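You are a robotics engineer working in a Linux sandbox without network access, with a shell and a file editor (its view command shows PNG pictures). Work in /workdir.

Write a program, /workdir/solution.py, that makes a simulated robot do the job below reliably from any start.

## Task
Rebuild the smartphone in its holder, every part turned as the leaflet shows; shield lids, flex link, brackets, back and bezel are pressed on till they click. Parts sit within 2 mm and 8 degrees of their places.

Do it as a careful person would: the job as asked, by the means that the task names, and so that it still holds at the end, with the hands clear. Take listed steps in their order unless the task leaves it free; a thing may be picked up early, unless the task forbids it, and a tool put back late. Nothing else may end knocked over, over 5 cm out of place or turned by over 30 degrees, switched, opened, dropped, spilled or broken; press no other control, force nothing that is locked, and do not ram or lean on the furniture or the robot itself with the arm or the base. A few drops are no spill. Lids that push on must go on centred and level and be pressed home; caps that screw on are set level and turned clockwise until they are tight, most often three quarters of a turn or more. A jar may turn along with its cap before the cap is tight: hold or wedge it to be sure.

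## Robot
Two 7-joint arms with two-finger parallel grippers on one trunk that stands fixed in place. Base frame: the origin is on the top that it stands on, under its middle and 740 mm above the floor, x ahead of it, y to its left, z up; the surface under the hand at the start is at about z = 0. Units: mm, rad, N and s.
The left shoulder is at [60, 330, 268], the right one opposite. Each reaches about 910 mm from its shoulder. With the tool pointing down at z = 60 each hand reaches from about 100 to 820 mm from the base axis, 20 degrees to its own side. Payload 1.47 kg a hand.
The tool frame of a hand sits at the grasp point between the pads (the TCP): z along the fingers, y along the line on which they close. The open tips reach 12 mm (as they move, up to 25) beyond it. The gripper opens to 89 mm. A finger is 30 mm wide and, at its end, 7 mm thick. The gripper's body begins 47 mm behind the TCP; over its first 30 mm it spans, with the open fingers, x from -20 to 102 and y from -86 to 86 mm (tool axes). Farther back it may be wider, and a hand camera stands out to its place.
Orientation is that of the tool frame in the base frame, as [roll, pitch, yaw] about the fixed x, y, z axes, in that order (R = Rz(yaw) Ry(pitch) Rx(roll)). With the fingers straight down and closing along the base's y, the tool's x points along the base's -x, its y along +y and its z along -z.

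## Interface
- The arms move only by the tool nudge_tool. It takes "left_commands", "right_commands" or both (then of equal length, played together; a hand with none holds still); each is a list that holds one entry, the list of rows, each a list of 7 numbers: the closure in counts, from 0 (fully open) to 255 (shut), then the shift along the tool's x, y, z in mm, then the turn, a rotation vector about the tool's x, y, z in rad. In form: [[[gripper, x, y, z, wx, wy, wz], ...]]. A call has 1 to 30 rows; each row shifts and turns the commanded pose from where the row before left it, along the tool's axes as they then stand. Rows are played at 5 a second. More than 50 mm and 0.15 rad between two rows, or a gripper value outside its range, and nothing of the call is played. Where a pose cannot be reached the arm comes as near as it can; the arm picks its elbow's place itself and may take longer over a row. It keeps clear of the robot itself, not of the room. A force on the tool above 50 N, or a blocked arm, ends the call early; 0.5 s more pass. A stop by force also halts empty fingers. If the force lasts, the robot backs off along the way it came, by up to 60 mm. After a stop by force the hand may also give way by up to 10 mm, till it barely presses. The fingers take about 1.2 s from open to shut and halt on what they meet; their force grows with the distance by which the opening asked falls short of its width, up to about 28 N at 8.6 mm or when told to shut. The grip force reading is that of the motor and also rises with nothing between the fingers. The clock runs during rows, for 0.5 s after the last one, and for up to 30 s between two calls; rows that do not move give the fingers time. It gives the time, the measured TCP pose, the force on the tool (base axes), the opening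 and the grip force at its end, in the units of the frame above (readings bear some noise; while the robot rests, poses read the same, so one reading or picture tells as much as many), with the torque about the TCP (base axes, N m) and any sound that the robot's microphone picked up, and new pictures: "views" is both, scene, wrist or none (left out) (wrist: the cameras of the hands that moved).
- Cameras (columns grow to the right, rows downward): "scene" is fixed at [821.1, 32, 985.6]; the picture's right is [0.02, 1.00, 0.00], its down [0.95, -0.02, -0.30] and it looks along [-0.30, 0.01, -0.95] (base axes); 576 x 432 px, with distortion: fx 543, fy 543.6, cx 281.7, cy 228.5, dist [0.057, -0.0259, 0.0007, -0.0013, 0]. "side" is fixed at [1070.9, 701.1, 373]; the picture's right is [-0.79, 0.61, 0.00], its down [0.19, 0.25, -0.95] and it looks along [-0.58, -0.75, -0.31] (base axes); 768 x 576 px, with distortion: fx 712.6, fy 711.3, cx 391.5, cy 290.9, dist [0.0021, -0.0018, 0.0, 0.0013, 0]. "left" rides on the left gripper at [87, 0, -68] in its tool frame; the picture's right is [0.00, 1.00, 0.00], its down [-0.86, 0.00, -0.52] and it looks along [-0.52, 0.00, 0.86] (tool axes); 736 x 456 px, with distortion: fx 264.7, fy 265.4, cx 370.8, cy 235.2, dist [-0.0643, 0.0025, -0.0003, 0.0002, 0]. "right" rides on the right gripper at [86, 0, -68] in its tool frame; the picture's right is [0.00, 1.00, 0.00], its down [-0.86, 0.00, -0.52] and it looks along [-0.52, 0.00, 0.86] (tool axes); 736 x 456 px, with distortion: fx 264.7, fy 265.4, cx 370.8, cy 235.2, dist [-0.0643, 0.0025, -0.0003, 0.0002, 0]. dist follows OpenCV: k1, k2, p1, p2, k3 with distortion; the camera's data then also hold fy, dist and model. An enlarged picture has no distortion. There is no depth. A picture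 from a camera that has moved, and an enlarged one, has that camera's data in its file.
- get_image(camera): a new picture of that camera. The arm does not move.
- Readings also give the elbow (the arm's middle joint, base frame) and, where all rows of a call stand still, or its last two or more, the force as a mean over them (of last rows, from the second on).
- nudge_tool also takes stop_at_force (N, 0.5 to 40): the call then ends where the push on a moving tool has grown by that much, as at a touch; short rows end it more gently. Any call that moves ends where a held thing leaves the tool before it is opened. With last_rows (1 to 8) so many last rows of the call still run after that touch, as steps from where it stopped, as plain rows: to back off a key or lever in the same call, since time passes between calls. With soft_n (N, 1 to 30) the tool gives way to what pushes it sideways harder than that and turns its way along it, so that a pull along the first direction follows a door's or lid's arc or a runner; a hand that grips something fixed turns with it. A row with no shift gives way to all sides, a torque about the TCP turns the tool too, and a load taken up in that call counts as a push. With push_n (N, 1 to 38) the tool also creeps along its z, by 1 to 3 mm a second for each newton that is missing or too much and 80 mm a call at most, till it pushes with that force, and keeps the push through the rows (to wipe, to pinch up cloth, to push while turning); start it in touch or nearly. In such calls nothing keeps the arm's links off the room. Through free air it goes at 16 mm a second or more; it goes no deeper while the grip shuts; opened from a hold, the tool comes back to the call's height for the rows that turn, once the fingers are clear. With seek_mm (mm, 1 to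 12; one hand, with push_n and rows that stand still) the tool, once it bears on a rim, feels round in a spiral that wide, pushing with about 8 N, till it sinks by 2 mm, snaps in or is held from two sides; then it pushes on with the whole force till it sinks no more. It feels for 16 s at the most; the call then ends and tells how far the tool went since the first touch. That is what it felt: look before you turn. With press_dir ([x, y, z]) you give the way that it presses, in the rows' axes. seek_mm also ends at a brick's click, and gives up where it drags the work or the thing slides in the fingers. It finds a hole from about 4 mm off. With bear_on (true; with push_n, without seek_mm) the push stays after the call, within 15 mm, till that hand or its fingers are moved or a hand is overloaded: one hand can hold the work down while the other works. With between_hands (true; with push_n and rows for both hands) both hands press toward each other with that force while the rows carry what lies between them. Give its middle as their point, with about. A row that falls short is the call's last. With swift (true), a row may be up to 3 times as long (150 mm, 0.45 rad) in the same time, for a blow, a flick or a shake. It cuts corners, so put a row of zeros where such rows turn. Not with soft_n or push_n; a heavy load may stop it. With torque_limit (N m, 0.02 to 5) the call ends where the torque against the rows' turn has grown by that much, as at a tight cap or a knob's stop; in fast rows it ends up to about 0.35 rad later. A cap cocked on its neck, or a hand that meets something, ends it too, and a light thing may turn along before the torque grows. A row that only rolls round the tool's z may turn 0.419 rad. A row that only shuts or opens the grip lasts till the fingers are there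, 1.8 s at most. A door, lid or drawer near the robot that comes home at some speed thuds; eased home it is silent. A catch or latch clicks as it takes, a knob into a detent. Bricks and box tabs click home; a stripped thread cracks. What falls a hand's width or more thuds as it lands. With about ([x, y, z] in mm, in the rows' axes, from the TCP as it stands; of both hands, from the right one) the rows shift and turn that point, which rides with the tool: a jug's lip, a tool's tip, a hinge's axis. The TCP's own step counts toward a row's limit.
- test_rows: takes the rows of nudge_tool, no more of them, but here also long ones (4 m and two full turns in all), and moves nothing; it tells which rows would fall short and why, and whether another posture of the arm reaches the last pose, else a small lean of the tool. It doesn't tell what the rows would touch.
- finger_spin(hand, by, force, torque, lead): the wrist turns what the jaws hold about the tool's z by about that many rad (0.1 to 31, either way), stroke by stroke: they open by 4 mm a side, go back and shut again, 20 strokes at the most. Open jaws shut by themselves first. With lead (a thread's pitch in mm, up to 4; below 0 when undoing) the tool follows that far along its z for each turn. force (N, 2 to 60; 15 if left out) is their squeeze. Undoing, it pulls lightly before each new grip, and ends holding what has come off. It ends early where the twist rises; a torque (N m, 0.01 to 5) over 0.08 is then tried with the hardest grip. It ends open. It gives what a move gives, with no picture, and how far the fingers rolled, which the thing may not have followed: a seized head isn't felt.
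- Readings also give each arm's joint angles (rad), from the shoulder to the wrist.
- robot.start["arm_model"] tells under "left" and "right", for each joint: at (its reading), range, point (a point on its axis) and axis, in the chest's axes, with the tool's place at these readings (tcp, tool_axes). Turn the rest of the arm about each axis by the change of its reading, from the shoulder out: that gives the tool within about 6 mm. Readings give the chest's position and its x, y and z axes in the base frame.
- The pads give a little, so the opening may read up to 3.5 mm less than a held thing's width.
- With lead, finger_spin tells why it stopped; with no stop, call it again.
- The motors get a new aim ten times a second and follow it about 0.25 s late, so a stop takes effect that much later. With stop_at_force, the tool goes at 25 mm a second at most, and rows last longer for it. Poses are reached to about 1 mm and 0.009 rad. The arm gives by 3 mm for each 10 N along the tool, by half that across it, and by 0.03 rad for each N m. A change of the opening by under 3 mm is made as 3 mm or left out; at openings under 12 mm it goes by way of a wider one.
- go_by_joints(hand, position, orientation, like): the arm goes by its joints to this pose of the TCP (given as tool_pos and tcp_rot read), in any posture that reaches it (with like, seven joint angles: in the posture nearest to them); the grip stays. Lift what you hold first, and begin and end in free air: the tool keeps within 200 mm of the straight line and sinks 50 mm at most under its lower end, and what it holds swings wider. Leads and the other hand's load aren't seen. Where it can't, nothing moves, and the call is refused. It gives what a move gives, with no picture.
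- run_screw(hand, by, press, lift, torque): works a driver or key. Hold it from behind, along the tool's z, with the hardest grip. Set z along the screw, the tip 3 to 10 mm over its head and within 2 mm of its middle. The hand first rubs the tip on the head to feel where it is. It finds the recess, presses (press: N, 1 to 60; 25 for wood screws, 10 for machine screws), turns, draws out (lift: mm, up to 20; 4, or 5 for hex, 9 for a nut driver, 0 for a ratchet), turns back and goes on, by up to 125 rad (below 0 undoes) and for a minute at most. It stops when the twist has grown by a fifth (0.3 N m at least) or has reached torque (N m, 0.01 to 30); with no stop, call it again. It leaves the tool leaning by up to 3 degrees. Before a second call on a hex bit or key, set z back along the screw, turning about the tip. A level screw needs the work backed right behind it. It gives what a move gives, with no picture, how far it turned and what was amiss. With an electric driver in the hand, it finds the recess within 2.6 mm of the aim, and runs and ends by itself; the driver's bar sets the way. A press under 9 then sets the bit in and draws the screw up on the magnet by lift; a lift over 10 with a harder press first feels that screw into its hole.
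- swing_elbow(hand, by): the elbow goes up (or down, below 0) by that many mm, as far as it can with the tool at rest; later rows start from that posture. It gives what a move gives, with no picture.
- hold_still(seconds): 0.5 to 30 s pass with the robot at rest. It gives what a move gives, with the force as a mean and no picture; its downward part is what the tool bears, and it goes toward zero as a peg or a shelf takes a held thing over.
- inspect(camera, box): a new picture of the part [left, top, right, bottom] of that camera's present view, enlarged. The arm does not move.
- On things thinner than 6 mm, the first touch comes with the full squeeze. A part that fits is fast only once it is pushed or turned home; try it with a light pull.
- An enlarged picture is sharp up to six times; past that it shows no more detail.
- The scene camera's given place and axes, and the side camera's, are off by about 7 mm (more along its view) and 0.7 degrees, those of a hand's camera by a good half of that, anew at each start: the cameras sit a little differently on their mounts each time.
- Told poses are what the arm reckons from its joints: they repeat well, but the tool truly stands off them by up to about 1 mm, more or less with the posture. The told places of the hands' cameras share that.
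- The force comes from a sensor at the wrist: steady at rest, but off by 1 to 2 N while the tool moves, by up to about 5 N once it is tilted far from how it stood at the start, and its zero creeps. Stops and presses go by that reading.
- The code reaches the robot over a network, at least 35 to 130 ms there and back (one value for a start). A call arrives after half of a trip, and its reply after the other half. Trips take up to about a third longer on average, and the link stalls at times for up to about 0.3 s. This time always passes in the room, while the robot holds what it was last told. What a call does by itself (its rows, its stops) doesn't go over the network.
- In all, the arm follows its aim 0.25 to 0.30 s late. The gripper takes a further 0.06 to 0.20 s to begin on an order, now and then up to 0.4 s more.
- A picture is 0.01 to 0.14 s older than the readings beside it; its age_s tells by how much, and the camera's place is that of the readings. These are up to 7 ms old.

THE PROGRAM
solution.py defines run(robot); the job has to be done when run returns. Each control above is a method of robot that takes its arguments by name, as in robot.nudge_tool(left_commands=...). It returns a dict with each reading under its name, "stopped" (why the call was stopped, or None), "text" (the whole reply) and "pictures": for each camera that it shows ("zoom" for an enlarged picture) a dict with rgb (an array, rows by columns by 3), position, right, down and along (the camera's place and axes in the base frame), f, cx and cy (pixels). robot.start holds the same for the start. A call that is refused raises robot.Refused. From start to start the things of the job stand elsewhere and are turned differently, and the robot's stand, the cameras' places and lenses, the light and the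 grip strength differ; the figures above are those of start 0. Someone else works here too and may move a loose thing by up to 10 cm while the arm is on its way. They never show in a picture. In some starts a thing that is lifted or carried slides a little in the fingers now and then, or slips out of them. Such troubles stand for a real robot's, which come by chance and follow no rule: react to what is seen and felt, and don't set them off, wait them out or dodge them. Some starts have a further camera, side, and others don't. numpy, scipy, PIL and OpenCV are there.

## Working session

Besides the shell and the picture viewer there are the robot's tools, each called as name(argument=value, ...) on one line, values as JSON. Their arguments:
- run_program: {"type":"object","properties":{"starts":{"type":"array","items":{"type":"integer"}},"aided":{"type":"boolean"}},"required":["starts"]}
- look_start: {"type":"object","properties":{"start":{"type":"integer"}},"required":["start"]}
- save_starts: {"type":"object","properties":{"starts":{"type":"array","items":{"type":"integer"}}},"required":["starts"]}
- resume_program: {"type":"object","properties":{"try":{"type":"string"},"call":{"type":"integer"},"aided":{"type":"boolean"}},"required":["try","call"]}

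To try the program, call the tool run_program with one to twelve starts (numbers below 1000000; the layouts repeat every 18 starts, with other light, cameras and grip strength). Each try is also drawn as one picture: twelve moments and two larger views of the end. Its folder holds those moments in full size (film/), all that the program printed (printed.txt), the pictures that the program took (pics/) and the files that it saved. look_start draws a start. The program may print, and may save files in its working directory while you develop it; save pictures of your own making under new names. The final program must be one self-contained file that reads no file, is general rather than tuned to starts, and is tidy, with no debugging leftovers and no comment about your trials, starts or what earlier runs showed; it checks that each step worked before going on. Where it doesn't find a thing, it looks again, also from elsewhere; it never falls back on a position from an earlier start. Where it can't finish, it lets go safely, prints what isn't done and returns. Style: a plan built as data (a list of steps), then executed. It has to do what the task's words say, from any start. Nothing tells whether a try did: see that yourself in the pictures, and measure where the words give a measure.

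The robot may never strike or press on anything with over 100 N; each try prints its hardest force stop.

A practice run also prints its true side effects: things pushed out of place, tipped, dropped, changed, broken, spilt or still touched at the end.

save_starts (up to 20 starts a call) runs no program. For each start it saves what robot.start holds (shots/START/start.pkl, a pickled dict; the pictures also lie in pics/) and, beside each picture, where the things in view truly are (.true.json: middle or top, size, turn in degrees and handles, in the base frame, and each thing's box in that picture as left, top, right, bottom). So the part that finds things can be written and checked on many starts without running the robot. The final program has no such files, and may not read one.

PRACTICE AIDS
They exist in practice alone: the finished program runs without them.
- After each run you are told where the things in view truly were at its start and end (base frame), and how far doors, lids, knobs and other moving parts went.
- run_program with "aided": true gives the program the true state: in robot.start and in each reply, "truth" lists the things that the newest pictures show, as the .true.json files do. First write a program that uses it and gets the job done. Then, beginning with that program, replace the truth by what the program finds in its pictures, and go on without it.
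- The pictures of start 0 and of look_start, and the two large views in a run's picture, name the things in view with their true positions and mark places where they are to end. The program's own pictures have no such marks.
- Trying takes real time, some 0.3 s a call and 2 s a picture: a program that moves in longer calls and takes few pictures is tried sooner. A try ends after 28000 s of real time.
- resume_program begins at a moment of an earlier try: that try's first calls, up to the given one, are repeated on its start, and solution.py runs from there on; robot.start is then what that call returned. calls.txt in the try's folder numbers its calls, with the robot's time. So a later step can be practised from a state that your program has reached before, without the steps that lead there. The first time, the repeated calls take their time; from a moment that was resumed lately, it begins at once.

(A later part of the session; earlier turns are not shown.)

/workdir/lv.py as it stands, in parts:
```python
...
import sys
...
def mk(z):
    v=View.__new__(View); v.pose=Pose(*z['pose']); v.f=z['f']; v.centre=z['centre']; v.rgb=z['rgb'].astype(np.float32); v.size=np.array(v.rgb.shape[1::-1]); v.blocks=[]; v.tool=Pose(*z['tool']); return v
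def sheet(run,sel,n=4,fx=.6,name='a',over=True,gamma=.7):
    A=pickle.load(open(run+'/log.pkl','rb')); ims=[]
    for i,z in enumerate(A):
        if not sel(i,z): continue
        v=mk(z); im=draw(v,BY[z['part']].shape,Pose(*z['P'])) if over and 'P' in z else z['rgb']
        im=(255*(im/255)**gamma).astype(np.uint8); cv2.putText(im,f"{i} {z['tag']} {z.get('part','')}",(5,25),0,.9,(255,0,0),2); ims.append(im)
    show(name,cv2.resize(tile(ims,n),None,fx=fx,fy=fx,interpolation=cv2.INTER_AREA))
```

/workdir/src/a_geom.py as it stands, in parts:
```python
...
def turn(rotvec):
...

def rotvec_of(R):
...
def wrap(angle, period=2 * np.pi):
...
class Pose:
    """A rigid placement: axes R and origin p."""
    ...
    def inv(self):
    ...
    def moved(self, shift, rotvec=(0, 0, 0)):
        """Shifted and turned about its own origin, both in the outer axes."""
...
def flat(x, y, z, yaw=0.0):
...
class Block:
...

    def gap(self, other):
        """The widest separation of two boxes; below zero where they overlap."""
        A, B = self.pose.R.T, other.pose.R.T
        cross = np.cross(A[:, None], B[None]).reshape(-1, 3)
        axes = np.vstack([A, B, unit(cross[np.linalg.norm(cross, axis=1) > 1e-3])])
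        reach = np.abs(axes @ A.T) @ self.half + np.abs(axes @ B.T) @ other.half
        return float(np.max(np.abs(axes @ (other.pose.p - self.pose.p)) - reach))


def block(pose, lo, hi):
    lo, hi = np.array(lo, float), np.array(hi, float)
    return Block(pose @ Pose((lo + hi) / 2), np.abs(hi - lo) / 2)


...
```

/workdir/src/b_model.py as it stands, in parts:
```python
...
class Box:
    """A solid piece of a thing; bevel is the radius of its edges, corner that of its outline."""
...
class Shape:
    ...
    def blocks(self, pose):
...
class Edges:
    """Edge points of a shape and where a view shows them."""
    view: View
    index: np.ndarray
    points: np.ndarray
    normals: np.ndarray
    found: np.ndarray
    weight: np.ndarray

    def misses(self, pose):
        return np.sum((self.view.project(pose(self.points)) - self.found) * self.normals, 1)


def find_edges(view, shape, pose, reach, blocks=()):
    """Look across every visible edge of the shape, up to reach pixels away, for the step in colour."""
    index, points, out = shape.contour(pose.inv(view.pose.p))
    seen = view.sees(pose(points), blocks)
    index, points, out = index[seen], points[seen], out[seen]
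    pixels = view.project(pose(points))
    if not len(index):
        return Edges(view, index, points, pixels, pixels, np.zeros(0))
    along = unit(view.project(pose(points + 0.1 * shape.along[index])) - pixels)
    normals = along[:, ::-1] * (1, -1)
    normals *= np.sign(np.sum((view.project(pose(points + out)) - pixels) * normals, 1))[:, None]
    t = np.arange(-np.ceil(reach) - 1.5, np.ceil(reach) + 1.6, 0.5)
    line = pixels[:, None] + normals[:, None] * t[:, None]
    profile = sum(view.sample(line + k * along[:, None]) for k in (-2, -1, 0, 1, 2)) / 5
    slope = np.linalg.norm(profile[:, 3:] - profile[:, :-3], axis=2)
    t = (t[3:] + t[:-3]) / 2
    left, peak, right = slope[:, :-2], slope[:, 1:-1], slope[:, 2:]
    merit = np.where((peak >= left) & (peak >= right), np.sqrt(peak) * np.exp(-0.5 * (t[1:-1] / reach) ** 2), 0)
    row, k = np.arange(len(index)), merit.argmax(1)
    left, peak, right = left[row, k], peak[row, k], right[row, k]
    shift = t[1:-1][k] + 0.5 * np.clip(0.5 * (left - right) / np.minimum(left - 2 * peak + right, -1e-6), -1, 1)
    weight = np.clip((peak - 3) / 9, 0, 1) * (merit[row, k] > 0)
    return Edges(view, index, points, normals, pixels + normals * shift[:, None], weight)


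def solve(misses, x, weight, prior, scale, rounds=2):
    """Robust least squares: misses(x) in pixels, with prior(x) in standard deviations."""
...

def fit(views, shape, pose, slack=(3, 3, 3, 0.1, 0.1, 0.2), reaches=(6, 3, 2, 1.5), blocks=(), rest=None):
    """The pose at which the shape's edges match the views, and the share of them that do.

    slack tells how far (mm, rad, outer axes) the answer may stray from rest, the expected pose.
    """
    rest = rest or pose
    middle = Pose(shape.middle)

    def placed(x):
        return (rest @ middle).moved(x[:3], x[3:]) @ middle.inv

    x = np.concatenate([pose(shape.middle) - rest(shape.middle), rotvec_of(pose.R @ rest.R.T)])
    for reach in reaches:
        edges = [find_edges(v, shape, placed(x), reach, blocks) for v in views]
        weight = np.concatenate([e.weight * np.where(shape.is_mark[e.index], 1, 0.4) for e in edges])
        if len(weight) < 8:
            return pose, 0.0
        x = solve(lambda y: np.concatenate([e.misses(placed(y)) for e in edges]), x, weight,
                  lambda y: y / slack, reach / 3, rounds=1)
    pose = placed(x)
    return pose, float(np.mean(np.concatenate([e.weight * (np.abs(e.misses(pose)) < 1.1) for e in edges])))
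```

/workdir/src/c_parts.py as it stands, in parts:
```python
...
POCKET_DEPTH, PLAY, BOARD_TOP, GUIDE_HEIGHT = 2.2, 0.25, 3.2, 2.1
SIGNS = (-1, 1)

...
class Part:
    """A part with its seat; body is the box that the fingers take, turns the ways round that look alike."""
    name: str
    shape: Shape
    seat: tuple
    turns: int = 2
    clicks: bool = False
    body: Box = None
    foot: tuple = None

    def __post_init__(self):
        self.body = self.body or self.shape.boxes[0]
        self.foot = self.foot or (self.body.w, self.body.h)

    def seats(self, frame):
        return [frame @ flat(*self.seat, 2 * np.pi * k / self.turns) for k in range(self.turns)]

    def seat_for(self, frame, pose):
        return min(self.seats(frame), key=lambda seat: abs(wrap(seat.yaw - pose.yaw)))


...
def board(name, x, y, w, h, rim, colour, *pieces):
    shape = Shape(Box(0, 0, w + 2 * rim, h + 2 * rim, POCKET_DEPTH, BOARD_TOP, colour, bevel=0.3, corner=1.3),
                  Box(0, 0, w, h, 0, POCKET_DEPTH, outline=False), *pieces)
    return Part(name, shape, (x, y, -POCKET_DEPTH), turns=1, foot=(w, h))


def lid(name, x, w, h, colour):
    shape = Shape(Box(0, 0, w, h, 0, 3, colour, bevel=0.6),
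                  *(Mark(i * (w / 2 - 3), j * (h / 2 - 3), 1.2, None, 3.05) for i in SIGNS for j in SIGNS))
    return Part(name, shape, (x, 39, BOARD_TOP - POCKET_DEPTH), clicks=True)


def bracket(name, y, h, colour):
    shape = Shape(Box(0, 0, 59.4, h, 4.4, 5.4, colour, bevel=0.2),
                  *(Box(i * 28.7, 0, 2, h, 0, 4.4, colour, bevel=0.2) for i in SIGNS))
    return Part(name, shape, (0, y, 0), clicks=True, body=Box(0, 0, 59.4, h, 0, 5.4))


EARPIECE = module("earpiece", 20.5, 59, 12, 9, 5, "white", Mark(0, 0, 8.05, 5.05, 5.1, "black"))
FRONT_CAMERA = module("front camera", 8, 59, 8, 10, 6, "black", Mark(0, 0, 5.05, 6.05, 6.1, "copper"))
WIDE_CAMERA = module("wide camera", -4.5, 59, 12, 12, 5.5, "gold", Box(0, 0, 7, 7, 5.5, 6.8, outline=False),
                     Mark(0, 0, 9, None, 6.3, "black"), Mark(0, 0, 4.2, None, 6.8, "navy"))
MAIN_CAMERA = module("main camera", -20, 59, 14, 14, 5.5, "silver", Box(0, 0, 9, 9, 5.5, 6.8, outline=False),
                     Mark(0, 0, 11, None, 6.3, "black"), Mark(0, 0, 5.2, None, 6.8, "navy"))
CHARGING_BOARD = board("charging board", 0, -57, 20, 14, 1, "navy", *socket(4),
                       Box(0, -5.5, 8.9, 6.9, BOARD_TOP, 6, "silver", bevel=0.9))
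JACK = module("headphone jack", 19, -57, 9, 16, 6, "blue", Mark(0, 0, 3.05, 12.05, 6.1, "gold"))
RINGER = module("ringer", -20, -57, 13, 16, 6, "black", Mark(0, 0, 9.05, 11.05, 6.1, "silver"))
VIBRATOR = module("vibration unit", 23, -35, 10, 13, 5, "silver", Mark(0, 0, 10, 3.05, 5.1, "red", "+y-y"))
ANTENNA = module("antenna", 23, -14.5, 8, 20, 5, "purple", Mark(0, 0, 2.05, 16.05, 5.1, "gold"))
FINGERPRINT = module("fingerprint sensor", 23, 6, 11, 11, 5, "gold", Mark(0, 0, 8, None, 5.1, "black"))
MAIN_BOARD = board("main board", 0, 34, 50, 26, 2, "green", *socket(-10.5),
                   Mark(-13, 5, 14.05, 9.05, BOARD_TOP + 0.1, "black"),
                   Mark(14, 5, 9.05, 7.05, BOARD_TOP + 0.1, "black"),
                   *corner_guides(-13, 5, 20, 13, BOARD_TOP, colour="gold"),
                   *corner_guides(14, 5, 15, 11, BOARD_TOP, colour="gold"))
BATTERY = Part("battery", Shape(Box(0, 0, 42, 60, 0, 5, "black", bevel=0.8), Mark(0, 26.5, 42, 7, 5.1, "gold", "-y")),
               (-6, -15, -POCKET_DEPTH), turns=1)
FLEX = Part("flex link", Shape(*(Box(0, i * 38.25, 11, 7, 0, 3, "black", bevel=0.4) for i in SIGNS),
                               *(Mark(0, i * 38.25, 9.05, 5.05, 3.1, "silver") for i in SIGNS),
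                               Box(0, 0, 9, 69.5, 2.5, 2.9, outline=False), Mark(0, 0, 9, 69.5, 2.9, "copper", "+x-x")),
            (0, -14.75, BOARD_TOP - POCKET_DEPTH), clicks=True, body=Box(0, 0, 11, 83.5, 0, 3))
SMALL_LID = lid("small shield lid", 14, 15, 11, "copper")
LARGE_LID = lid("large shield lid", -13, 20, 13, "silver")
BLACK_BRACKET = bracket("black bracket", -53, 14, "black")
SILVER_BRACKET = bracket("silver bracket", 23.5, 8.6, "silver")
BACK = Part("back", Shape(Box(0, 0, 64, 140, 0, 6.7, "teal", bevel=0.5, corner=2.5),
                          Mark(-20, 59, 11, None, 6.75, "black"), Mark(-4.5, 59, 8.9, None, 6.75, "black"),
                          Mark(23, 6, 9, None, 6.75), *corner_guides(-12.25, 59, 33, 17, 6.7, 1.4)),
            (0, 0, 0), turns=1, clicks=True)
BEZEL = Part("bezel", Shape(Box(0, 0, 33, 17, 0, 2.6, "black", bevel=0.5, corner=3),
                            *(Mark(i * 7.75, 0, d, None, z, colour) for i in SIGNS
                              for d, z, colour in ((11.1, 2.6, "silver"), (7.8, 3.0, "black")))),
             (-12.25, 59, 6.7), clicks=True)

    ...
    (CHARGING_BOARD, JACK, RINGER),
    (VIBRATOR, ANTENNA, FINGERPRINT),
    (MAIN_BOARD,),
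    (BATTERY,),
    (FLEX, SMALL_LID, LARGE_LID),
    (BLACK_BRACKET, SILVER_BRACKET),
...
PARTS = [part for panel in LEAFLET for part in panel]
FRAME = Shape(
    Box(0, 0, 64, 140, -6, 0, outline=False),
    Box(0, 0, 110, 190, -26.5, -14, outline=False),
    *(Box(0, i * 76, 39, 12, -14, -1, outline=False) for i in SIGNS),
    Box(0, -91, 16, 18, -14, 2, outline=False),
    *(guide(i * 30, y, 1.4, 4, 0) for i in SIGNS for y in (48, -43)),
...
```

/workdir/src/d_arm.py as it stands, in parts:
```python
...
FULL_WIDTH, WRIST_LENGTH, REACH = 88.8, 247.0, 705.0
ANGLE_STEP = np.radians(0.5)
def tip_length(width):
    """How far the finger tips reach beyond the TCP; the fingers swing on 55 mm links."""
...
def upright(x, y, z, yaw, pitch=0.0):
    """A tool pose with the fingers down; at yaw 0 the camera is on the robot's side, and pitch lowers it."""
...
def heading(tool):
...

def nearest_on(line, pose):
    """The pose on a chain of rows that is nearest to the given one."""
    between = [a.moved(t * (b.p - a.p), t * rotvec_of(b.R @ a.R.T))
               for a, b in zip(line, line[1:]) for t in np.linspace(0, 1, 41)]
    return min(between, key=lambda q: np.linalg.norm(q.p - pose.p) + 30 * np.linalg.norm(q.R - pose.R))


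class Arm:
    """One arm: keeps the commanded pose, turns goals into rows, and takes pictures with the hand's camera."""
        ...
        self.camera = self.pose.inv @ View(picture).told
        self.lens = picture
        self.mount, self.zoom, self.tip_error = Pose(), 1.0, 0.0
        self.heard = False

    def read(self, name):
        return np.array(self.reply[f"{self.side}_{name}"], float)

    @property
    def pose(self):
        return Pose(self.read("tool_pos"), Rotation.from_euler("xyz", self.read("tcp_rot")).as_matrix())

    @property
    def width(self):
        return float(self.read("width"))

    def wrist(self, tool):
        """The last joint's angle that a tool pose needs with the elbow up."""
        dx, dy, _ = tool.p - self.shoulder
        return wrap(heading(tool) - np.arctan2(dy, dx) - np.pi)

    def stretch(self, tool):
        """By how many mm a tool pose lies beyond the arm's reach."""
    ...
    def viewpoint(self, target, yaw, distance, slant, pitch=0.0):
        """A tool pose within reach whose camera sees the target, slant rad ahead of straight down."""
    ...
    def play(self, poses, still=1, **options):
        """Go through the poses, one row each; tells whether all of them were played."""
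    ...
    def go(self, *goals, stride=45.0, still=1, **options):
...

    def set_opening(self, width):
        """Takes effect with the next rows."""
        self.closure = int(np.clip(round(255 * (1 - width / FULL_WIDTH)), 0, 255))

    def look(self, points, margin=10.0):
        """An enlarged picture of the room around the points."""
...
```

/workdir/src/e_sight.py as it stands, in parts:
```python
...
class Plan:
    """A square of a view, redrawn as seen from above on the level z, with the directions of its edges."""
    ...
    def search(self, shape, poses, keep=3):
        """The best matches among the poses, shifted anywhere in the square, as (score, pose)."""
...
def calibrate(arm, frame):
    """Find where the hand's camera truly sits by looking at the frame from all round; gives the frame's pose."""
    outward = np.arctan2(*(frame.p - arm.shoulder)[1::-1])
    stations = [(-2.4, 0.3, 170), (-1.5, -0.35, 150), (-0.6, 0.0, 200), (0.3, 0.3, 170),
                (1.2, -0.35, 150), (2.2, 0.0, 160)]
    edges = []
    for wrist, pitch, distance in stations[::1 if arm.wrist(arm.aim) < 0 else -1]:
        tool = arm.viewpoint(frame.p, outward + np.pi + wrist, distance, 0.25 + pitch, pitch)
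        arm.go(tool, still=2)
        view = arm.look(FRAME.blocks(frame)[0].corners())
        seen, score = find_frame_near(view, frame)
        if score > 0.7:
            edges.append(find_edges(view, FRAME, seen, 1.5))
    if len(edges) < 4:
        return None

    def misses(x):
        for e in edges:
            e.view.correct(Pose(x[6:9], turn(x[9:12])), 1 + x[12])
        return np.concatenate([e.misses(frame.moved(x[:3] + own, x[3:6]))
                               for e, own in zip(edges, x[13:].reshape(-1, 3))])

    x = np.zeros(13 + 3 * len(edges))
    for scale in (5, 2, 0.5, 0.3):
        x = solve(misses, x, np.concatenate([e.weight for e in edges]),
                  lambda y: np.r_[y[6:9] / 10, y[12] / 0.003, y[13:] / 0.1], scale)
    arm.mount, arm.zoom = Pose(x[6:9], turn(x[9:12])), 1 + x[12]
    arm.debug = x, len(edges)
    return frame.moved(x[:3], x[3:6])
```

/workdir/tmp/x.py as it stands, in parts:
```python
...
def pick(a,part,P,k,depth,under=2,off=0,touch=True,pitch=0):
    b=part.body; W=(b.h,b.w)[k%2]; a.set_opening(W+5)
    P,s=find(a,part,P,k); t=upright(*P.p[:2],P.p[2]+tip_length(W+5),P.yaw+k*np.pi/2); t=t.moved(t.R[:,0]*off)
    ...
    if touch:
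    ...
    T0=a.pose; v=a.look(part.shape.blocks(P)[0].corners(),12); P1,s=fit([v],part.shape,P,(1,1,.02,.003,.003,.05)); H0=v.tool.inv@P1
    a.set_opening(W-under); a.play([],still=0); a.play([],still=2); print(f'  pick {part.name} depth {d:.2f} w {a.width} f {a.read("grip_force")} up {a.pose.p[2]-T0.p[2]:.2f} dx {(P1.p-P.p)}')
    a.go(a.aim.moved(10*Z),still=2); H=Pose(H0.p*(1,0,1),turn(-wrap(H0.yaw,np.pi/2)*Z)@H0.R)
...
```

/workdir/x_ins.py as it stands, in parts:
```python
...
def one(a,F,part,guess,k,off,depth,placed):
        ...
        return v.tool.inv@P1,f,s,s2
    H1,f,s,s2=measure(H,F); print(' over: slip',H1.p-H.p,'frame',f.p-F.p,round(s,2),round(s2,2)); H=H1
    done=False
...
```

```bash
cd /workdir; python - <<'E'
import re
def sub(path,a,b,n=1):
    s=open(path).read(); assert a in s,(path,a); open(path,'w').write(s.replace(a,b,n))
# geometry: headroom replaces gap
s=open('src/a_geom.py').read()
i=s.index('    def gap(self, other)'); j=s.index('def block(')
s=s[:i]+'''    def headroom(self, points, margin):
        """How far the points can sink before one that is within margin of the box's outline meets its top."""
        local = flat(*self.pose.p, self.pose.yaw).inv
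        half = np.abs(local.R @ self.pose.R) @ self.half
        q = local(points)
        return np.min(q[np.all(np.abs(q[:, :2]) < half[:2] + margin, axis=1), 2], initial=np.inf) - half[2]


def headroom(points, blocks, margin):
    middle = points.mean(0)
    radius = np.linalg.norm(points - middle, axis=1).max() + 2 * margin
    return min((b.headroom(points, margin) for b in blocks
                if np.hypot(*(b.pose.p - middle)[:2]) < radius + np.linalg.norm(b.half)), default=np.inf)


'''+s[j:]
open('src/a_geom.py','w').write(s)

# fit with companions
s=open('src/b_model.py').read()
i=s.index('def fit(')
s=s[:i]+'''def fit(views, shape, pose, slack=(3, 3, 3, 0.1, 0.1, 0.2), reaches=(6, 3, 2, 1.5), blocks=(), riders=()):
    """The pose at which the shape's edges match the views, and the share of them that do.

    slack tells how far (mm, rad, outer axes) the answer may stray from the given pose;
    riders are further shapes, each with its place on the first.
    """
    members = [(shape, Pose()), *riders]
    middle = Pose(shape.middle)

    def placed(x):
        return (pose @ middle).moved(x[:3], x[3:]) @ middle.inv

    def misses(x):
        whole = placed(x)
        return np.concatenate([e.misses(whole @ place) for e, place in edges])

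    x = np.zeros(6)
    for reach in reaches:
        solids = [member.blocks(placed(x) @ place) for member, place in members]
        edges = [(find_edges(view, member, placed(x) @ place, reach,
                             [*blocks, *(b for other in solids if other is not own for b in other)]), place)
                 for view in views for (member, place), own in zip(members, solids)]
        weight = np.concatenate([e.weight * e.trust for e, _ in edges])
        if len(weight) < 8:
            return pose, 0.0
        x = solve(misses, x, weight, lambda y: y / slack, reach / 3, rounds=1)
    return placed(x), float(np.mean(np.concatenate([e.weight for e, _ in edges]) * (np.abs(misses(x)) < 1.1)))
'''
s=s.replace('''    view: View
    index: np.ndarray
''','''    view: View
    trust: np.ndarray
''').replace("return Edges(view, index, points, pixels, pixels, np.zeros(0))","return Edges(view, np.zeros(0), points, pixels, pixels, np.zeros(0))").replace("return Edges(view, index, points, normals, pixels + normals * shift[:, None], weight)","trust = np.where(shape.is_mark[index], 1, 0.4)\n    return Edges(view, trust, points, normals, pixels + normals * shift[:, None], weight)")
open('src/b_model.py','w').write(s)

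sub('src/c_parts.py','''    """A part with its seat; body is the box that the fingers take, turns the ways round that look alike."""
    name: str
    shape: Shape
    seat: tuple
    turns: int = 2
    clicks: bool = False
    body: Box = None
    foot: tuple = None
''','''    """A part and how it goes in."""
    name: str
    shape: Shape
    seat: tuple
    turns: int = 2                  # ways round that look alike
    clicks: bool = False
    depth: float = 3.2              # how far the finger tips reach down its sides
    rim: float = POCKET_DEPTH       # height of the walls that guide it
    sides: tuple = (0, 1, 2, 3)     # quarter turns of the hand in which it may be taken
    spots: tuple = ((0, 0),)        # where it is pressed
    body: Box = None                # what the fingers take
    foot: tuple = None              # what goes between the walls
''')
sub('src/c_parts.py','''    def seats(self, frame):
        return [frame @ flat(*self.seat, 2 * np.pi * k / self.turns) for k in range(self.turns)]

    def seat_for(self, frame, pose):
        return min(self.seats(frame), key=lambda seat: abs(wrap(seat.yaw - pose.yaw)))
''','''    def seats(self):
        return [flat(*self.seat, 2 * np.pi * k / self.turns) for k in range(self.turns)]

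    def corners(self):
        return np.array([(i * self.foot[0] / 2, j * self.foot[1] / 2, 0) for i in SIGNS for j in SIGNS])

    def misfit(self, pose, goal):
        """The largest sideways error of a corner of its foot."""
        return np.abs(goal.inv(pose(self.corners())) - self.corners())[:, :2].max()
''')
sub('src/c_parts.py',"turns=1, foot=(w, h))","turns=1, depth=2.4, sides=(1, 3), foot=(w, h))")
sub('src/c_parts.py',"(x, 39, BOARD_TOP - POCKET_DEPTH), clicks=True)","(x, 39, BOARD_TOP - POCKET_DEPTH), clicks=True, depth=2.8)")
sub('src/c_parts.py',"clicks=True, body=Box(0, 0, 59.4, h, 0, 5.4))","clicks=True, depth=3.4, sides=(1, 3), body=Box(0, 0, 59.4, h, 0, 5.4))")
sub('src/c_parts.py',"clicks=True, body=Box(0, 0, 11, 83.5, 0, 3))","clicks=True, depth=2.7, sides=(1, 3),\n            spots=((0, 38.25), (0, -38.25)), foot=(11, 83.5))")
sub('src/c_parts.py',"(0, 0, 0), turns=1, clicks=True)","(0, 0, 0), turns=1, clicks=True, depth=5)")
sub('src/c_parts.py',"(-12.25, 59, 6.7), clicks=True)","(-12.25, 59, 6.7), clicks=True, depth=2.6, rim=1.4)")
sub('src/c_parts.py',"(VIBRATOR, ANTENNA, FINGERPRINT)","(ANTENNA, VIBRATOR, FINGERPRINT)")
sub('src/c_parts.py',"(FLEX, SMALL_LID, LARGE_LID)","(SMALL_LID, LARGE_LID, FLEX)")
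sub('src/e_sight.py',"    arm.debug = x, len(edges)\n","")

sub('src/d_arm.py','''def nearest_on(''','''def finger_soles(width, spread_by=0.0):
    """Points on the lower faces of the fingers, in the tool's axes: the plates, their pads and their ribs."""
    faces = [(15, 2.2, 7, 0), (13, 0, 2.2, 1.3), (8, 7, 13, 7.5), (15, 2.2, 7, 8), (15, 2.2, 7, 16)]
    return np.array([(x, s * (width / 2 + y), tip_length(width) - up)
                     for s in SIGNS for half, near, far, up in faces for x in np.linspace(-half, half, 21)
                     for y in np.linspace(near, far + spread_by / 2, 6 if up < 8 else 2)])


def nearest_on(''')
sub('src/d_arm.py','''    def set_opening(self, width):''','''    def rise(self, by):
        return self.go(self.aim.moved(by * Z), still=2)

    def feel(self, by, force=2.5, stride=2.0):
        """Go down till something is met, and stay in touch with it; tells whether anything was."""
        if self.go(self.aim.moved(-by * Z), stride=stride, still=0, stop_at_force=force):
            return False
        self.rise(-1)
        return True

    def raise_elbow(self):
        self.reply = self.robot.swing_elbow(hand=self.side, by=200)
        self.aim = self.pose

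    def set_opening(self, width):''')
sub('src/d_arm.py','''    def wrist(self, tool):''','''    @property
    def tip_height(self):
        return self.pose((0, 0, tip_length(self.width) + self.tip_error))[2]

    def wrist(self, tool):''')
E
cat > src/f_grasp.py <<'E'


# ---------------------------------------------------------------- choosing grasps

PICK_GAP, RELEASE_GAP, SQUEEZE = 5.0, 3.0, 2.0


@dataclass
class Grasp:
    """How the hand holds a part: the tool's pose in the part's axes, and the seat that it is taken to."""
    tool: Pose
    width: float
    cost: float = 0.0
    seat: Pose = None
    lift: float = 0.0


def grasps_on(part):
    body = part.body
    for side in part.sides:
        width = (body.h, body.w)[side % 2]
        tool = upright(body.x, body.y, body.z1 - part.depth + tip_length(width), side * np.pi / 2)
        for offset in np.arange(-10.5, 11, 1.5) if width < FULL_WIDTH - PICK_GAP else ():
            yield Grasp(tool @ Pose((offset, 0, 0)), width, 0.003 * offset ** 2)


def grasps_for_seat(part, blocks):
    """The grasps for each way round, rated by how far the fingers let the part go in (frame axes)."""
    for grasp in grasps_on(part):
        soles = grasp.tool(finger_soles(grasp.width, RELEASE_GAP))
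        for seat in part.seats():
            lift = max(0.0, -headroom(seat(soles), blocks, 0.5))
            yield Grasp(grasp.tool, grasp.width, grasp.cost + max(lift, part.rim - 1.4), seat, lift)


def presses_on(top, blocks):
    """Poses of the shut fingers on the spot top, each with the room that is left over other things."""
    for side in range(4):
        for offset in (0, -4, 4, -8, 8):
            tool = upright(top[0], top[1], top[2] + tip_length(0), side * np.pi / 2) @ Pose((offset, 0, 0))
            yield tool, min(headroom(tool(finger_soles(0)), blocks, 0.7), 0.8) - 0.02 * abs(offset)


def best_step(tool, held, goal, part):
    """The step that brings a held part nearest to its goal, and the error that remains.

    The arm moves by whole millimetres and half degrees, so a slight lean makes up the fractions.
    """
    corners = part.corners()
    level = np.round(rotvec_of(goal.R @ (tool @ held).R.T) / ANGLE_STEP)
    steps = []
    for lean in itertools.product(range(-3, 4), range(-3, 4), range(-1, 2)):
        rotvec = (level + lean) * ANGLE_STEP
        pose = tool.moved(0, rotvec) @ held
        shift = np.round(goal.p - pose.p)
        errors = goal.inv(pose(corners) + shift) - corners
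        error = np.abs(errors[:, :2]).max()
        steps.append((error + 0.15 * np.ptp(errors[:, 2]), error, shift, rotvec))
    return min(steps, key=lambda step: step[0])[1:]
E
cat > src/g_job.py <<'E'


# ---------------------------------------------------------------- the job

class Setback(Exception):
    """A step did not work; the part is looked for again."""


class Job:
    def __init__(self, robot):
        self.robot = robot
        self.arms = [Arm(robot, side) for side in ("left", "right")]
        self.frames, self.loose, self.seated = {}, {}, {}
        self.arm = None

    @property
    def frame(self):
        return self.frames[self.arm]

    @property
    def mat(self):
        return self.frame.p[2] - FRAME_HEIGHT

    def built(self, frame=Pose(), without=None):
        return FRAME.blocks(frame) + [b for part, seat in self.seated.items() if part is not without
                                      for b in part.shape.blocks(frame @ seat)]

    def around(self, without=None):
        return self.built(self.frame) + [b for part, pose in self.loose.items() if part is not without
                                         for b in part.shape.blocks(pose)]

    def use(self, arm):
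        if self.arm not in (None, arm):
            self.park(self.arm)
        self.arm = arm

    def park(self, arm):
        side = np.sign(arm.shoulder[1])
        arm.go(arm.aim.moved(max(0, 150 - arm.aim.p[2]) * Z), upright(330, 450 * side, 260, 0.9 * side))

    def travel(self, goal, still=2):
        """Go up to a height that clears everything, across, and down to the goal."""
        arm = self.arm
        height = self.frame.p[2] + 45
        stops = [q.moved(max(0, height - q.p[2]) * Z) for q in (arm.aim, goal)]
        if not arm.go(*stops, goal, still=still):
            raise Setback(f"the arm was stopped: {arm.reply['stopped']}")

    def look_at(self, shape, pose, margin=12):
        return self.arm.look(np.vstack([b.corners() for b in shape.blocks(pose)]), margin)

    def sight_frame(self, view, blocks=()):
        riders = [(part.shape, seat) for part, seat in self.seated.items()]
        frame, score = fit([view], FRAME, self.frame, (1, 1, 0.4, 0.001, 0.001, 0.003), (9, 5, 2.5, 1.5), blocks, riders)
        log('   frame', frame.p - self.frame.p, round(score, 2))  # DEV
        return frame, score

    def gauge_tips(self):
        """Touch the frame, to learn where the finger tips are in the camera's pictures."""
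        arm = self.arm
        tools = [self.frame @ upright(14, -14, tip_length(0) + 4, k * np.pi / 2) for k in (1, 3)]
        arm.set_opening(0)
        self.travel(min(tools, key=lambda tool: abs(arm.wrist(tool))))
        arm.feel(7, stride=1)
        frame, score = self.sight_frame(arm.look(FRAME.blocks(self.frame)[0].corners()))
        arm.tip_error += frame.inv(arm.pose((0, 0, tip_length(0) + arm.tip_error)))[2]
        log('tip error', arm.tip_error, arm.read('force'))  # DEV
        arm.set_opening(10)
        arm.rise(20)

    def choose(self, part, pose):
        """The best arm and grasp to take the part from where it lies to its seat."""
        options = []
        around = self.around(part)
        for grasp in grasps_for_seat(part, self.built()):
            room = headroom((pose @ grasp.tool)(finger_soles(grasp.width, PICK_GAP)), around, 1.5)
            for arm in self.arms:
                tools = pose @ grasp.tool, self.frames[arm] @ grasp.seat @ grasp.tool
                strain = sum(max(0, abs(arm.wrist(t)) - 2.0) ** 2 + max(0, arm.stretch(t) + 60) / 100 for t in tools)
                if room > 0 and all(arm.stretch(t) < 0 and abs(arm.wrist(t)) < 2.85 for t in tools):
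                    options.append((grasp.cost + strain, arm, grasp))
        return min(options, key=lambda option: option[0])[1:]

    def locate(self, part, tool):
        arm, guess = self.arm, self.loose[part]
        self.travel(arm.viewpoint(guess.p, heading(tool), 125 + part.shape.radius, 0.05))
        views = [self.look_at(part.shape, guess)]
        self.travel(tool.moved(35 * Z))
        views.append(self.look_at(part.shape, guess))
        plan = Plan(views[0], guess.p, 8 + part.shape.radius, guess.p[2] + part.body.z1, 0.4)
        pose, score = fit(views, part.shape, plan.search(part.shape, [guess], 1)[0][1], (3, 3, 3, 0.01, 0.01, 0.2))
        log(' rest', fmt(pose), round(score, 2))  # DEV
        return pose

    def take(self, part, pose, grasp):
        """Pick the part up; gives its pose in the tool's axes."""
        arm, width = self.arm, grasp.width
        arm.set_opening(width + PICK_GAP)
        tool = pose @ grasp.tool
        self.travel(tool.moved((part.depth + 3) * Z))
        stand = min((0, STAND_HEIGHT), key=lambda height: abs(pose.p[2] - height - self.mat))
        if arm.feel(arm.tip_height - pose.p[2] + stand + 2):
            errors = [arm.tip_height + height - pose.p[2] for height in (0, stand)]
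            log(' touch', np.array(errors), arm.read('force'))  # DEV
            if errors[0] > 1.3:
                raise Setback("the fingers met something")
            error = min(errors, key=abs)
            pose = pose.moved(error * (abs(error) < 1.3) * Z)
        wanted = pose.p[2] + part.body.z1 - part.depth + tip_length(width) - tip_length(arm.width)
        for _ in range(3):
            if abs(wanted - arm.tip_height) < 0.5:
                break
            arm.rise(np.round(wanted - arm.tip_height))
        view = self.look_at(part.shape, pose)
        seen, score = fit([view], part.shape, pose, (1, 1, 0.02, 0.003, 0.003, 0.05))
        held = view.tool.inv @ seen
        keep('open', view, part=part.name, P=seen)  # DEV
        log(' open', seen.p - pose.p, round(score, 2), 'depth', round(part.depth + wanted - arm.tip_height, 2))  # DEV
        arm.set_opening(width - SQUEEZE)
        arm.play([], still=0)
        arm.play([], still=2)
        log(' shut', arm.width, arm.read('grip_force'), arm.read('force'), arm.pose.p - view.tool.p)  # DEV
        if not arm.rise(10) or abs(arm.width - width) > 0.8:
            raise Setback("the fingers lost it")
        grip = Pose((part.body.x, part.body.y, 0))
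        centred = Pose((held @ grip).p * (1, 0, 1), turn(-wrap(held.yaw, np.pi / 2) * Z) @ held.R) @ grip.inv
        view = self.look_at(part.shape, arm.pose @ centred)
        seen, score = fit([view], part.shape, view.tool @ centred, (1, 1, 0.05, 0.02, 0.02, 0.02), (14, 7, 3, 2, 1.5))
        held = view.tool.inv @ seen
        keep('held', view, part=part.name, P=seen)  # DEV
        log(' held', held.p - centred.p, np.degrees(rotvec_of(held.R @ centred.R.T)), round(score, 2), arm.width, arm.read('grip_force'))  # DEV
        return held

    def steer(self, part, held, goal, tolerance):
        arm = self.arm
        for i in range(5):
            error, shift, rotvec = best_step(arm.pose, held, goal, part)
            if part.misfit(arm.pose @ held, goal) < max(tolerance, error + 0.03) and not shift[2]:
                break
            arm.play([arm.aim.moved(shift, rotvec)], still=2)
        return i

    def put_in(self, part, held, grasp):
        arm = self.arm
        hover = max(part.rim, grasp.lift) + 1.2
        self.travel((self.frame @ grasp.seat).moved((hover + 3) * Z) @ held.inv)
        view = self.look_at(part.shape, arm.pose @ held, 30)
        seen, score = fit([view], part.shape, view.tool @ held, (1, 1, 0.05, 0.02, 0.02, 0.02))
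        log(' over: slip', (view.tool.inv @ seen).p - held.p, round(score, 2))  # DEV
        frame, score = self.sight_frame(view, part.shape.blocks(seen))
        keep('over', view, part=part.name, P=seen, F=frame)  # DEV
        seat = frame @ grasp.seat
        seat = seat.moved(frame.R @ BIAS.get(part, np.zeros(3)))  # DEV
        for attempt in range(8):
            tolerance = 0.15 + 0.03 * attempt
            n = self.steer(part, held, seat.moved(hover * Z), tolerance)
            free = arm.read("force")[2]
            log('  steered', n, fmt(seat.inv @ arm.pose @ held))  # DEV
            for _ in range(6):
                arm.rise(-1)
                height, push = (seat.inv @ arm.pose @ held).p[2], arm.read("force")[2] - free
                log('    ', (seat.inv @ arm.pose @ held).p, round(push, 1), arm.reply['stopped'] or '')  # DEV
                if push > 1.5:
                    break
            if height < part.rim - 0.9 or part.misfit(arm.pose @ held, seat) < tolerance + 0.15:
                break
            arm.rise(2)
        arm.set_opening(grasp.width + RELEASE_GAP)
        arm.play([], still=0)
        arm.play([], still=2)
        arm.rise(25)
        return frame

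    def check(self, part, seat):
        view = self.look_at(part.shape, self.frame @ seat, 30)
        frame, score = self.sight_frame(view, part.shape.blocks(self.frame @ seat))
        seen, score = fit([view], part.shape, frame @ seat, (1, 1, 0.5, 0.1, 0.1, 0.1), (12, 6, 3, 2, 1.5), self.built(frame, part))
        keep('after', view, part=part.name, P=seen, F=frame)  # DEV
        log(' after', fmt((frame @ seat).inv @ seen), round(score, 2))  # DEV
        return frame

    def press(self, part, seat, frame, force):
        arm = self.arm
        arm.heard = False
        for spot in part.spots:
            top = seat((*spot, part.top))
            presses = [(room - 0.1 * abs(arm.wrist(frame @ tool)), frame @ tool)
                       for tool, room in presses_on(top, self.built(without=part))]
            room, tool = max(presses, key=lambda item: item[0])
            arm.set_opening(0)
            self.travel(tool.moved(5 * Z))
            free = arm.read("force")[2]
            arm.feel(8, stride=1)
            for _ in range(16):
                push = arm.read("force")[2] - free
                log('    press', round(frame.inv((*arm.pose.p[:2], arm.tip_height))[2] - top[2], 2), round(push, 1), arm.heard and arm.reply['text'][-200:], arm.reply['stopped'] or '')  # DEV
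                if push > force or arm.heard:
                    break
                arm.rise(-1)
            arm.rise(25)
            arm.set_opening(12)
            arm.play([])

    def fit_part(self, part):
        arm, grasp = self.choose(part, self.loose[part])
        self.use(arm)
        arm.raise_elbow()
        log('==', part.name, arm.side, 'w', grasp.width, 'tool', fmt(grasp.tool), 'lift', round(grasp.lift, 2))  # DEV
        arm.set_opening(grasp.width + PICK_GAP)
        pose = self.locate(part, self.loose[part] @ grasp.tool)
        held = self.take(part, pose, grasp)
        del self.loose[part]
        self.put_in(part, held, grasp)
        frame = self.check(part, grasp.seat)
        self.press(part, grasp.seat, frame, 36 if part.clicks else 4)
        self.check(part, grasp.seat)
        self.seated[part] = grasp.seat
E
python - <<'E'
def sub(path,a,b,n=1):
    s=open(path).read(); assert a in s,(path,a); open(path,'w').write(s.replace(a,b,n))
sub('/workdir/src/c_parts.py',"SIGNS = (-1, 1)","FRAME_HEIGHT, STAND_HEIGHT = 26.0, 9.0\nSIGNS = (-1, 1)")
sub('/workdir/src/c_parts.py',"        self.foot = self.foot or (self.body.w, self.body.h)\n","        self.foot = self.foot or (self.body.w, self.body.h)\n        self.top = self.top or self.shape.size[2]\n")
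sub('/workdir/src/c_parts.py',"    foot: tuple = None ","    top: float = None               # height at which it is pressed\n    foot: tuple = None ")
sub('/workdir/src/c_parts.py',"clicks=True, depth=5)","clicks=True, depth=5, top=6.7)")
E
cat > x_base.py <<'E'


import pickle,time
np.set_printoptions(precision=2,suppress=True,linewidth=150)
NAMES={'earpiece':EARPIECE,'front camera':FRONT_CAMERA,'wide camera':WIDE_CAMERA,'main camera':MAIN_CAMERA,'blue charging board':CHARGING_BOARD,'headphone jack':JACK,'ringer module':RINGER,'vibration unit':VIBRATOR,'antenna module':ANTENNA,'fingerprint sensor':FINGERPRINT,'green main board':MAIN_BOARD,'smartphone battery':BATTERY,'main flex link':FLEX,'small shield lid':SMALL_LID,'large shield lid':LARGE_LID}
def truth(reply):
    out={}
    for t in reply['truth']:
        if t['name'] in NAMES: out[NAMES[t['name']]]=flat(*t['centre'][:2],t['foot_top_z'][0]+.4,np.radians(t['yaw']))
        elif 'frame' in t['name']: out['frame']=flat(*t['centre'][:2],30.4,np.radians(t['yaw']))
    return out
def fmt(p): return f'{p.p} {np.degrees(rotvec_of(p.R))}'
LOG=[]; BIAS={}
def log(*a): print(*a)
def keep(tag,v,**k):
    LOG.append(dict(tag=tag,rgb=cv2.imencode('.jpg',np.clip(v.rgb,0,255).astype(np.uint8),[1,95])[1],pose=(v.pose.p,v.pose.R),f=v.f,centre=v.centre,tool=(v.tool.p,v.tool.R),blocks=[(b.pose.p,b.pose.R,b.half) for b in v.blocks],**{n:(x.p,x.R) if isinstance(x,Pose) else x for n,x in k.items()}))
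E
cat > x_all.py <<'E'
def run(robot):
    T=truth(robot.start); J=Job(robot); F=T.pop('frame'); J.loose=T
    for p,xy in ((SILVER_BRACKET,(465,190)),(BLACK_BRACKET,(400,190)),(BACK,(455,370)),(BEZEL,(595,380))): T[p]=flat(*xy,13.4,np.pi/2)
    try:
        J.park(J.arms[1])
        for a in J.arms:
            J.use(a); J.frames[a]=calibrate(a,F); log('cal',fmt(J.frames[a]),a.mount.p,a.zoom); J.gauge_tips()
        for part in PARTS:
            try: J.fit_part(part)
            except Setback as e:
                log('SETBACK',e); J.arm.set_opening(40); J.arm.play([]); J.arm.rise(30)
    finally: pickle.dump(LOG,open('log.pkl','wb'))
E
sed -i "s/v.rgb=z\['rgb'\].astype(np.float32)/v.rgb=(z['rgb'] if z['rgb'].ndim==3 else cv2.imdecode(z['rgb'],1)).astype(np.float32)/; s/v.blocks=\[\];/v.blocks=[Block(Pose(p,R),h) for p,R,h in z.get('blocks',[])];/; s/if over and 'P' in z else z\['rgb'\]/if over and 'P' in z else v.rgb/" lv.py
cat > b.sh <<'E'
cd /workdir; cat x_base.py $* > tmp/x.py; sh build.sh tmp/x.py; python -c "import solution"
E
sh b.sh x_all.py; python - <<'E'
from solution import *
import time
J=type('J',(),{})(); seated={}
for p in PARTS:
    B=FRAME.blocks(Pose())+[b for q,s in seated.items() for b in q.shape.blocks(s)]
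    t=time.time(); G=sorted(grasps_for_seat(p,B),key=lambda g:g.cost); g=G[0]; w=g.seat@g.tool
    pr=max(presses_on(g.seat((*p.spots[0],p.top)),B),key=lambda x:x[1])
    print(p.name,'w',g.width,'at',w.p[:2]-p.seat[:2],'lift',round(g.lift,2),'press room',round(pr[1],2),round(time.time()-t,2)); seated[p]=g.seat
E
```

```text
earpiece w 9 at [0. 0.] lift 2.5 press room 0.8 0.2
front camera w 10 at [0. 0.] lift 1.5 press room 0.8 0.21
wide camera w 12 at [0. 0.] lift 2.0 press room 0.8 0.27
main camera w 14 at [0. 0.] lift 2.0 press room 0.8 0.28
charging board w 22 at [0. 6.] lift 1.4 press room 0.8 0.11
headphone jack w 16 at [0. 0.] lift 1.5 press room 0.8 0.23
ringer w 16 at [0. 0.] lift 1.5 press room 0.8 0.24
antenna w 20 at [0. 0.] lift 0.4 press room 0.8 0.19
vibration unit w 10 at [ 0.  10.5] lift 0.4 press room 0.7 0.22
fingerprint sensor w 11 at [0. 0.] lift 0.4 press room 0.8 0.22
main board w 54 at [-0.  -4.5] lift 1.4 press room 0.8 0.12
battery w 42 at [0. 0.] lift 3.2 press room 0.8 0.21
small shield lid w 15 at [ 0.  -1.5] lift 1.9 press room 0.8 0.33
large shield lid w 20 at [ 0. -3.] lift 1.9 press room 0.8 0.33
flex link w 11 at [ 0.   30.75] lift 1.8 press room 0.2 0.16
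black bracket w 59.4 at [0. 0.] lift 0.0 press room 0.8 0.17
silver bracket w 59.4 at [0. 0.] lift 0.0 press room 0.8 0.23
back w 64 at [0. 0.] lift 0.0 press room 0.8 0.17
bezel w 17 at [0. 0.] lift 0.0 press room 0.8 0.39/workdir/solution.py:501: RuntimeWarning: invalid value encountered in sqrt
  return np.sqrt(55 ** 2 - (width / 2 - 8.94) ** 2) - 30.04
```

```bash
cd /workdir; python - <<'E'
def sub(path,a,b,n=1):
    s=open(path).read(); assert a in s,(path,a); open(path,'w').write(s.replace(a,b,n))
sub('/workdir/src/f_grasp.py','''        tool = upright(body.x, body.y, body.z1 - part.depth + tip_length(width), side * np.pi / 2)
        for offset in np.arange(-10.5, 11, 1.5) if width < FULL_WIDTH - PICK_GAP else ():''','''        if width + PICK_GAP > FULL_WIDTH:
            continue
        tool = upright(body.x, body.y, body.z1 - part.depth + tip_length(width), side * np.pi / 2)
        for offset in np.arange(-10.5, 11, 1.5):''')
E
sh b.sh x_all.py
```

```text
(no output)
```

run_program(starts=[0], aided=true)

```text
start 0: the program ran to its end; ended at 1156 s after 836 calls; force stops 0; side effects: none; picture: runs/019_start0/film.png
truly, at the start (base frame, mm): clamped phone frame middle [576.0, 9.0, 18.0], turned 94.0 degrees; main camera middle [452.0, 124.0, 7.0], turned -127.0 degrees; wide camera middle [397.0, 40.0, 7.0], turned 41.0 degrees; front camera middle [495.0, -181.0, 7.0], turned -97.0 degrees; earpiece middle [403.0, 88.0, 7.0], turned 114.0 degrees; ringer module middle [663.0, 93.0, 7.0], turned -157.0 degrees; headphone jack middle [626.0, 398.0, 7.0], turned -155.0 degrees; vibration unit middle [598.0, 278.0, 7.0], turned 146.0 degrees; antenna module middle [422.0, -35.0, 7.0], turned -162.0 degrees; fingerprint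 sensor middle [584.0, -274.0, 7.0], turned -153.0 degrees; green main board middle [530.0, -120.0, 15.0], turned 90.0 degrees; blue charging board middle [546.0, 190.0, 16.0], turned 90.0 degrees; smartphone battery middle [565.0, -220.0, 16.0], turned 90.0 degrees; large shield lid middle [610.0, -80.0, 15.0], turned 90.0 degrees; small shield lid middle [610.0, -140.0, 15.0], turned 90.0 degrees; main flex link middle [480.0, 260.0, 14.0], turned 90.0 degrees
truly, at the end (base frame, mm): clamped phone frame middle [576.0, 7.0, 18.0], turned 94.0 degrees; main camera middle [519.0, -16.0, 31.0], turned 94.0 degrees; wide camera middle [363.0, -8.0, 7.0], turned 43.0 degrees; front camera middle [517.0, 12.0, 31.0], turned -87.0 degrees; earpiece middle [516.0, 24.0, 31.0], turned 93.0 degrees; ringer module middle [635.0, -9.0, 31.0], turned 94.0 degrees; headphone jack middle [632.0, 30.0, 31.0], turned 93.0 degrees; vibration unit middle [599.0, 277.0, 7.0], turned 146.0 degrees; antenna module middle [590.0, 31.0, 31.0], turned 94.0 degrees; fingerprint sensor middle [569.0, 30.0, 31.0], turned -177.0 degrees; green main board middle [531.0, -120.0, 15.0], turned 92.0 degrees; blue charging board middle [634.0, 11.0, 31.0], turned 94.0 degrees; smartphone battery middle [592.0, 2.0, 31.0], turned 94.0 degrees; large shield lid middle [541.0, -7.0, 30.0], turned 93.0 degrees; small shield lid middle [618.0, -141.0, 10.0], turned 86.0 degrees; main flex link middle [591.0, 8.0, 34.0], turned -90.0 degrees
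.41]
     [-0.09 -0.33  2.54] 0.4 
     [-0.15 -0.47  2.14] 1.8 
  steered 1 [ 0.13 -0.23  3.44] [-0.15  0.87  0.1 ]
     [ 0.24 -0.03  2.44] 0.6 
     [ 0.18 -0.17  1.94] 2.0 
  steered 4 [-0.07  0.11  3.05] [-0.15 -0.16  0.21]
     [0.03 0.06 2.25] 0.7 
     [-0.1  -0.15  1.85] 1.8 
  steered 0 [0.04 0.31 2.94] [-0.15 -0.16  0.21]
     [ 0.12 -0.04  2.15] 0.4 
     [-0.08 -0.15  1.85] 1.6 
   frame [0. 0. 0.] 0.0
 after [-0.68  0.8   1.32] [-0.66  0.38  0.07] 1.0
    press 1.2 2.3 False 
    press 1.1 4.3 False 
    press 1.1 5.2 False 
    press 1.0 7.7 False 
    press 1.0 7.9 False 
    press 0.9 10.1 False 
    press 0.9 11.6 False 
    press 0.7 13.9 False 
    press 0.7 13.6 False 
    press 0.7 14.7 False 
    press 0.6 16.8 False 
    press 0.6 18.3 False 
    press 0.5 19.8 False 
    press 0.5 21.6 False 
    press 0.4 23.3 False 
    press 0.4 25.3 False 
   frame [0. 0. 0.] 0.0
 after [-0.63  1.1   1.21] [-0.81  1.29 -0.05] 0.97
== bezel left w 17 tool [ 0.    0.   24.96] [  0. 180.   0.] lift 0.0
 rest [595.51 379.96  13.47] [ 0.23  0.06 89.96] 0.89
 touch [-8.77  0.23] [-0.8 -0.3  3. ]
 open [0.01 0.05 0.  ] 0.95 depth 2.64
 shut 16.8 16.0 [-0.1 -0.1  0.1] [ 0.86 -0.5  -0.56]
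 held [ 0.07 -0.51 -0.  ] [0.43 0.   0.14] 0.86 16.8 16.7
 over: slip [ 0.1  -0.06  0.  ] 0.77
   frame [0.28 0.17 0.11] 0.9
  steered 2 [-0.09  0.04  2.68] [ 0.44 -0.05  0.19]
     [-0.37  0.01  2.18] 1.1 
     [-0.47  0.02  1.98] 1.9 
  steered 1 [-0.1   0.04  2.68] [0.04 0.92 0.19]
     [-0.54 -0.14  2.08] 0.9 
     [-0.87 -0.27  1.78] 2.6 
  steered 1 [-0.07 -0.04  2.49] [ 0.44 -0.57  0.2 ]
     [-0.29  0.02  1.99] 1.1 
     [-0.4  -0.17  1.99] 2.0 
  steered 4 [-0.09  0.18  2.7 ] [-1.12 -0.4   0.19]
     [-0.29  0.19  1.9 ] 1.0 
     [-0.49  0.1   1.6 ] 1.9 
  steered 2 [-0.15 -0.02  2.48] [ 0.5  -0.4  -0.32]
     [-0.46 -0.1   1.89] 1.3 
     [-0.3  -0.02  1.78] 2.6 
   frame [-0.12 -0.06  0.15] 0.81
 after [ 0.03 -0.1   0.32] [-0.43 -1.29  0.02] 0.96
    press 1.27 2.5 False 
    press 1.17 4.5 False 
    press 0.97 6.1 False 
    press 0.77 8.0 False 
    press 0.77 8.1 False 
    press 0.77 9.2 False 
    press 0.47 10.8 False 
    press -0.23 12.0 False 
    press -0.33 13.6 False 
    press -0.33 15.5 False 
    press -0.43 17.3 False 
    press -0.43 19.5 False 
    press -0.43 20.5 False 
    press -0.43 22.5 False 
    press -0.53 23.5 False 
    press -0.53 25.1 False 
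   frame [-0.71 -0.74  0.05] 0.58
 after [-0.82 -0.03  0.18] [-0.43  0.42 -0.25] 0.93
```

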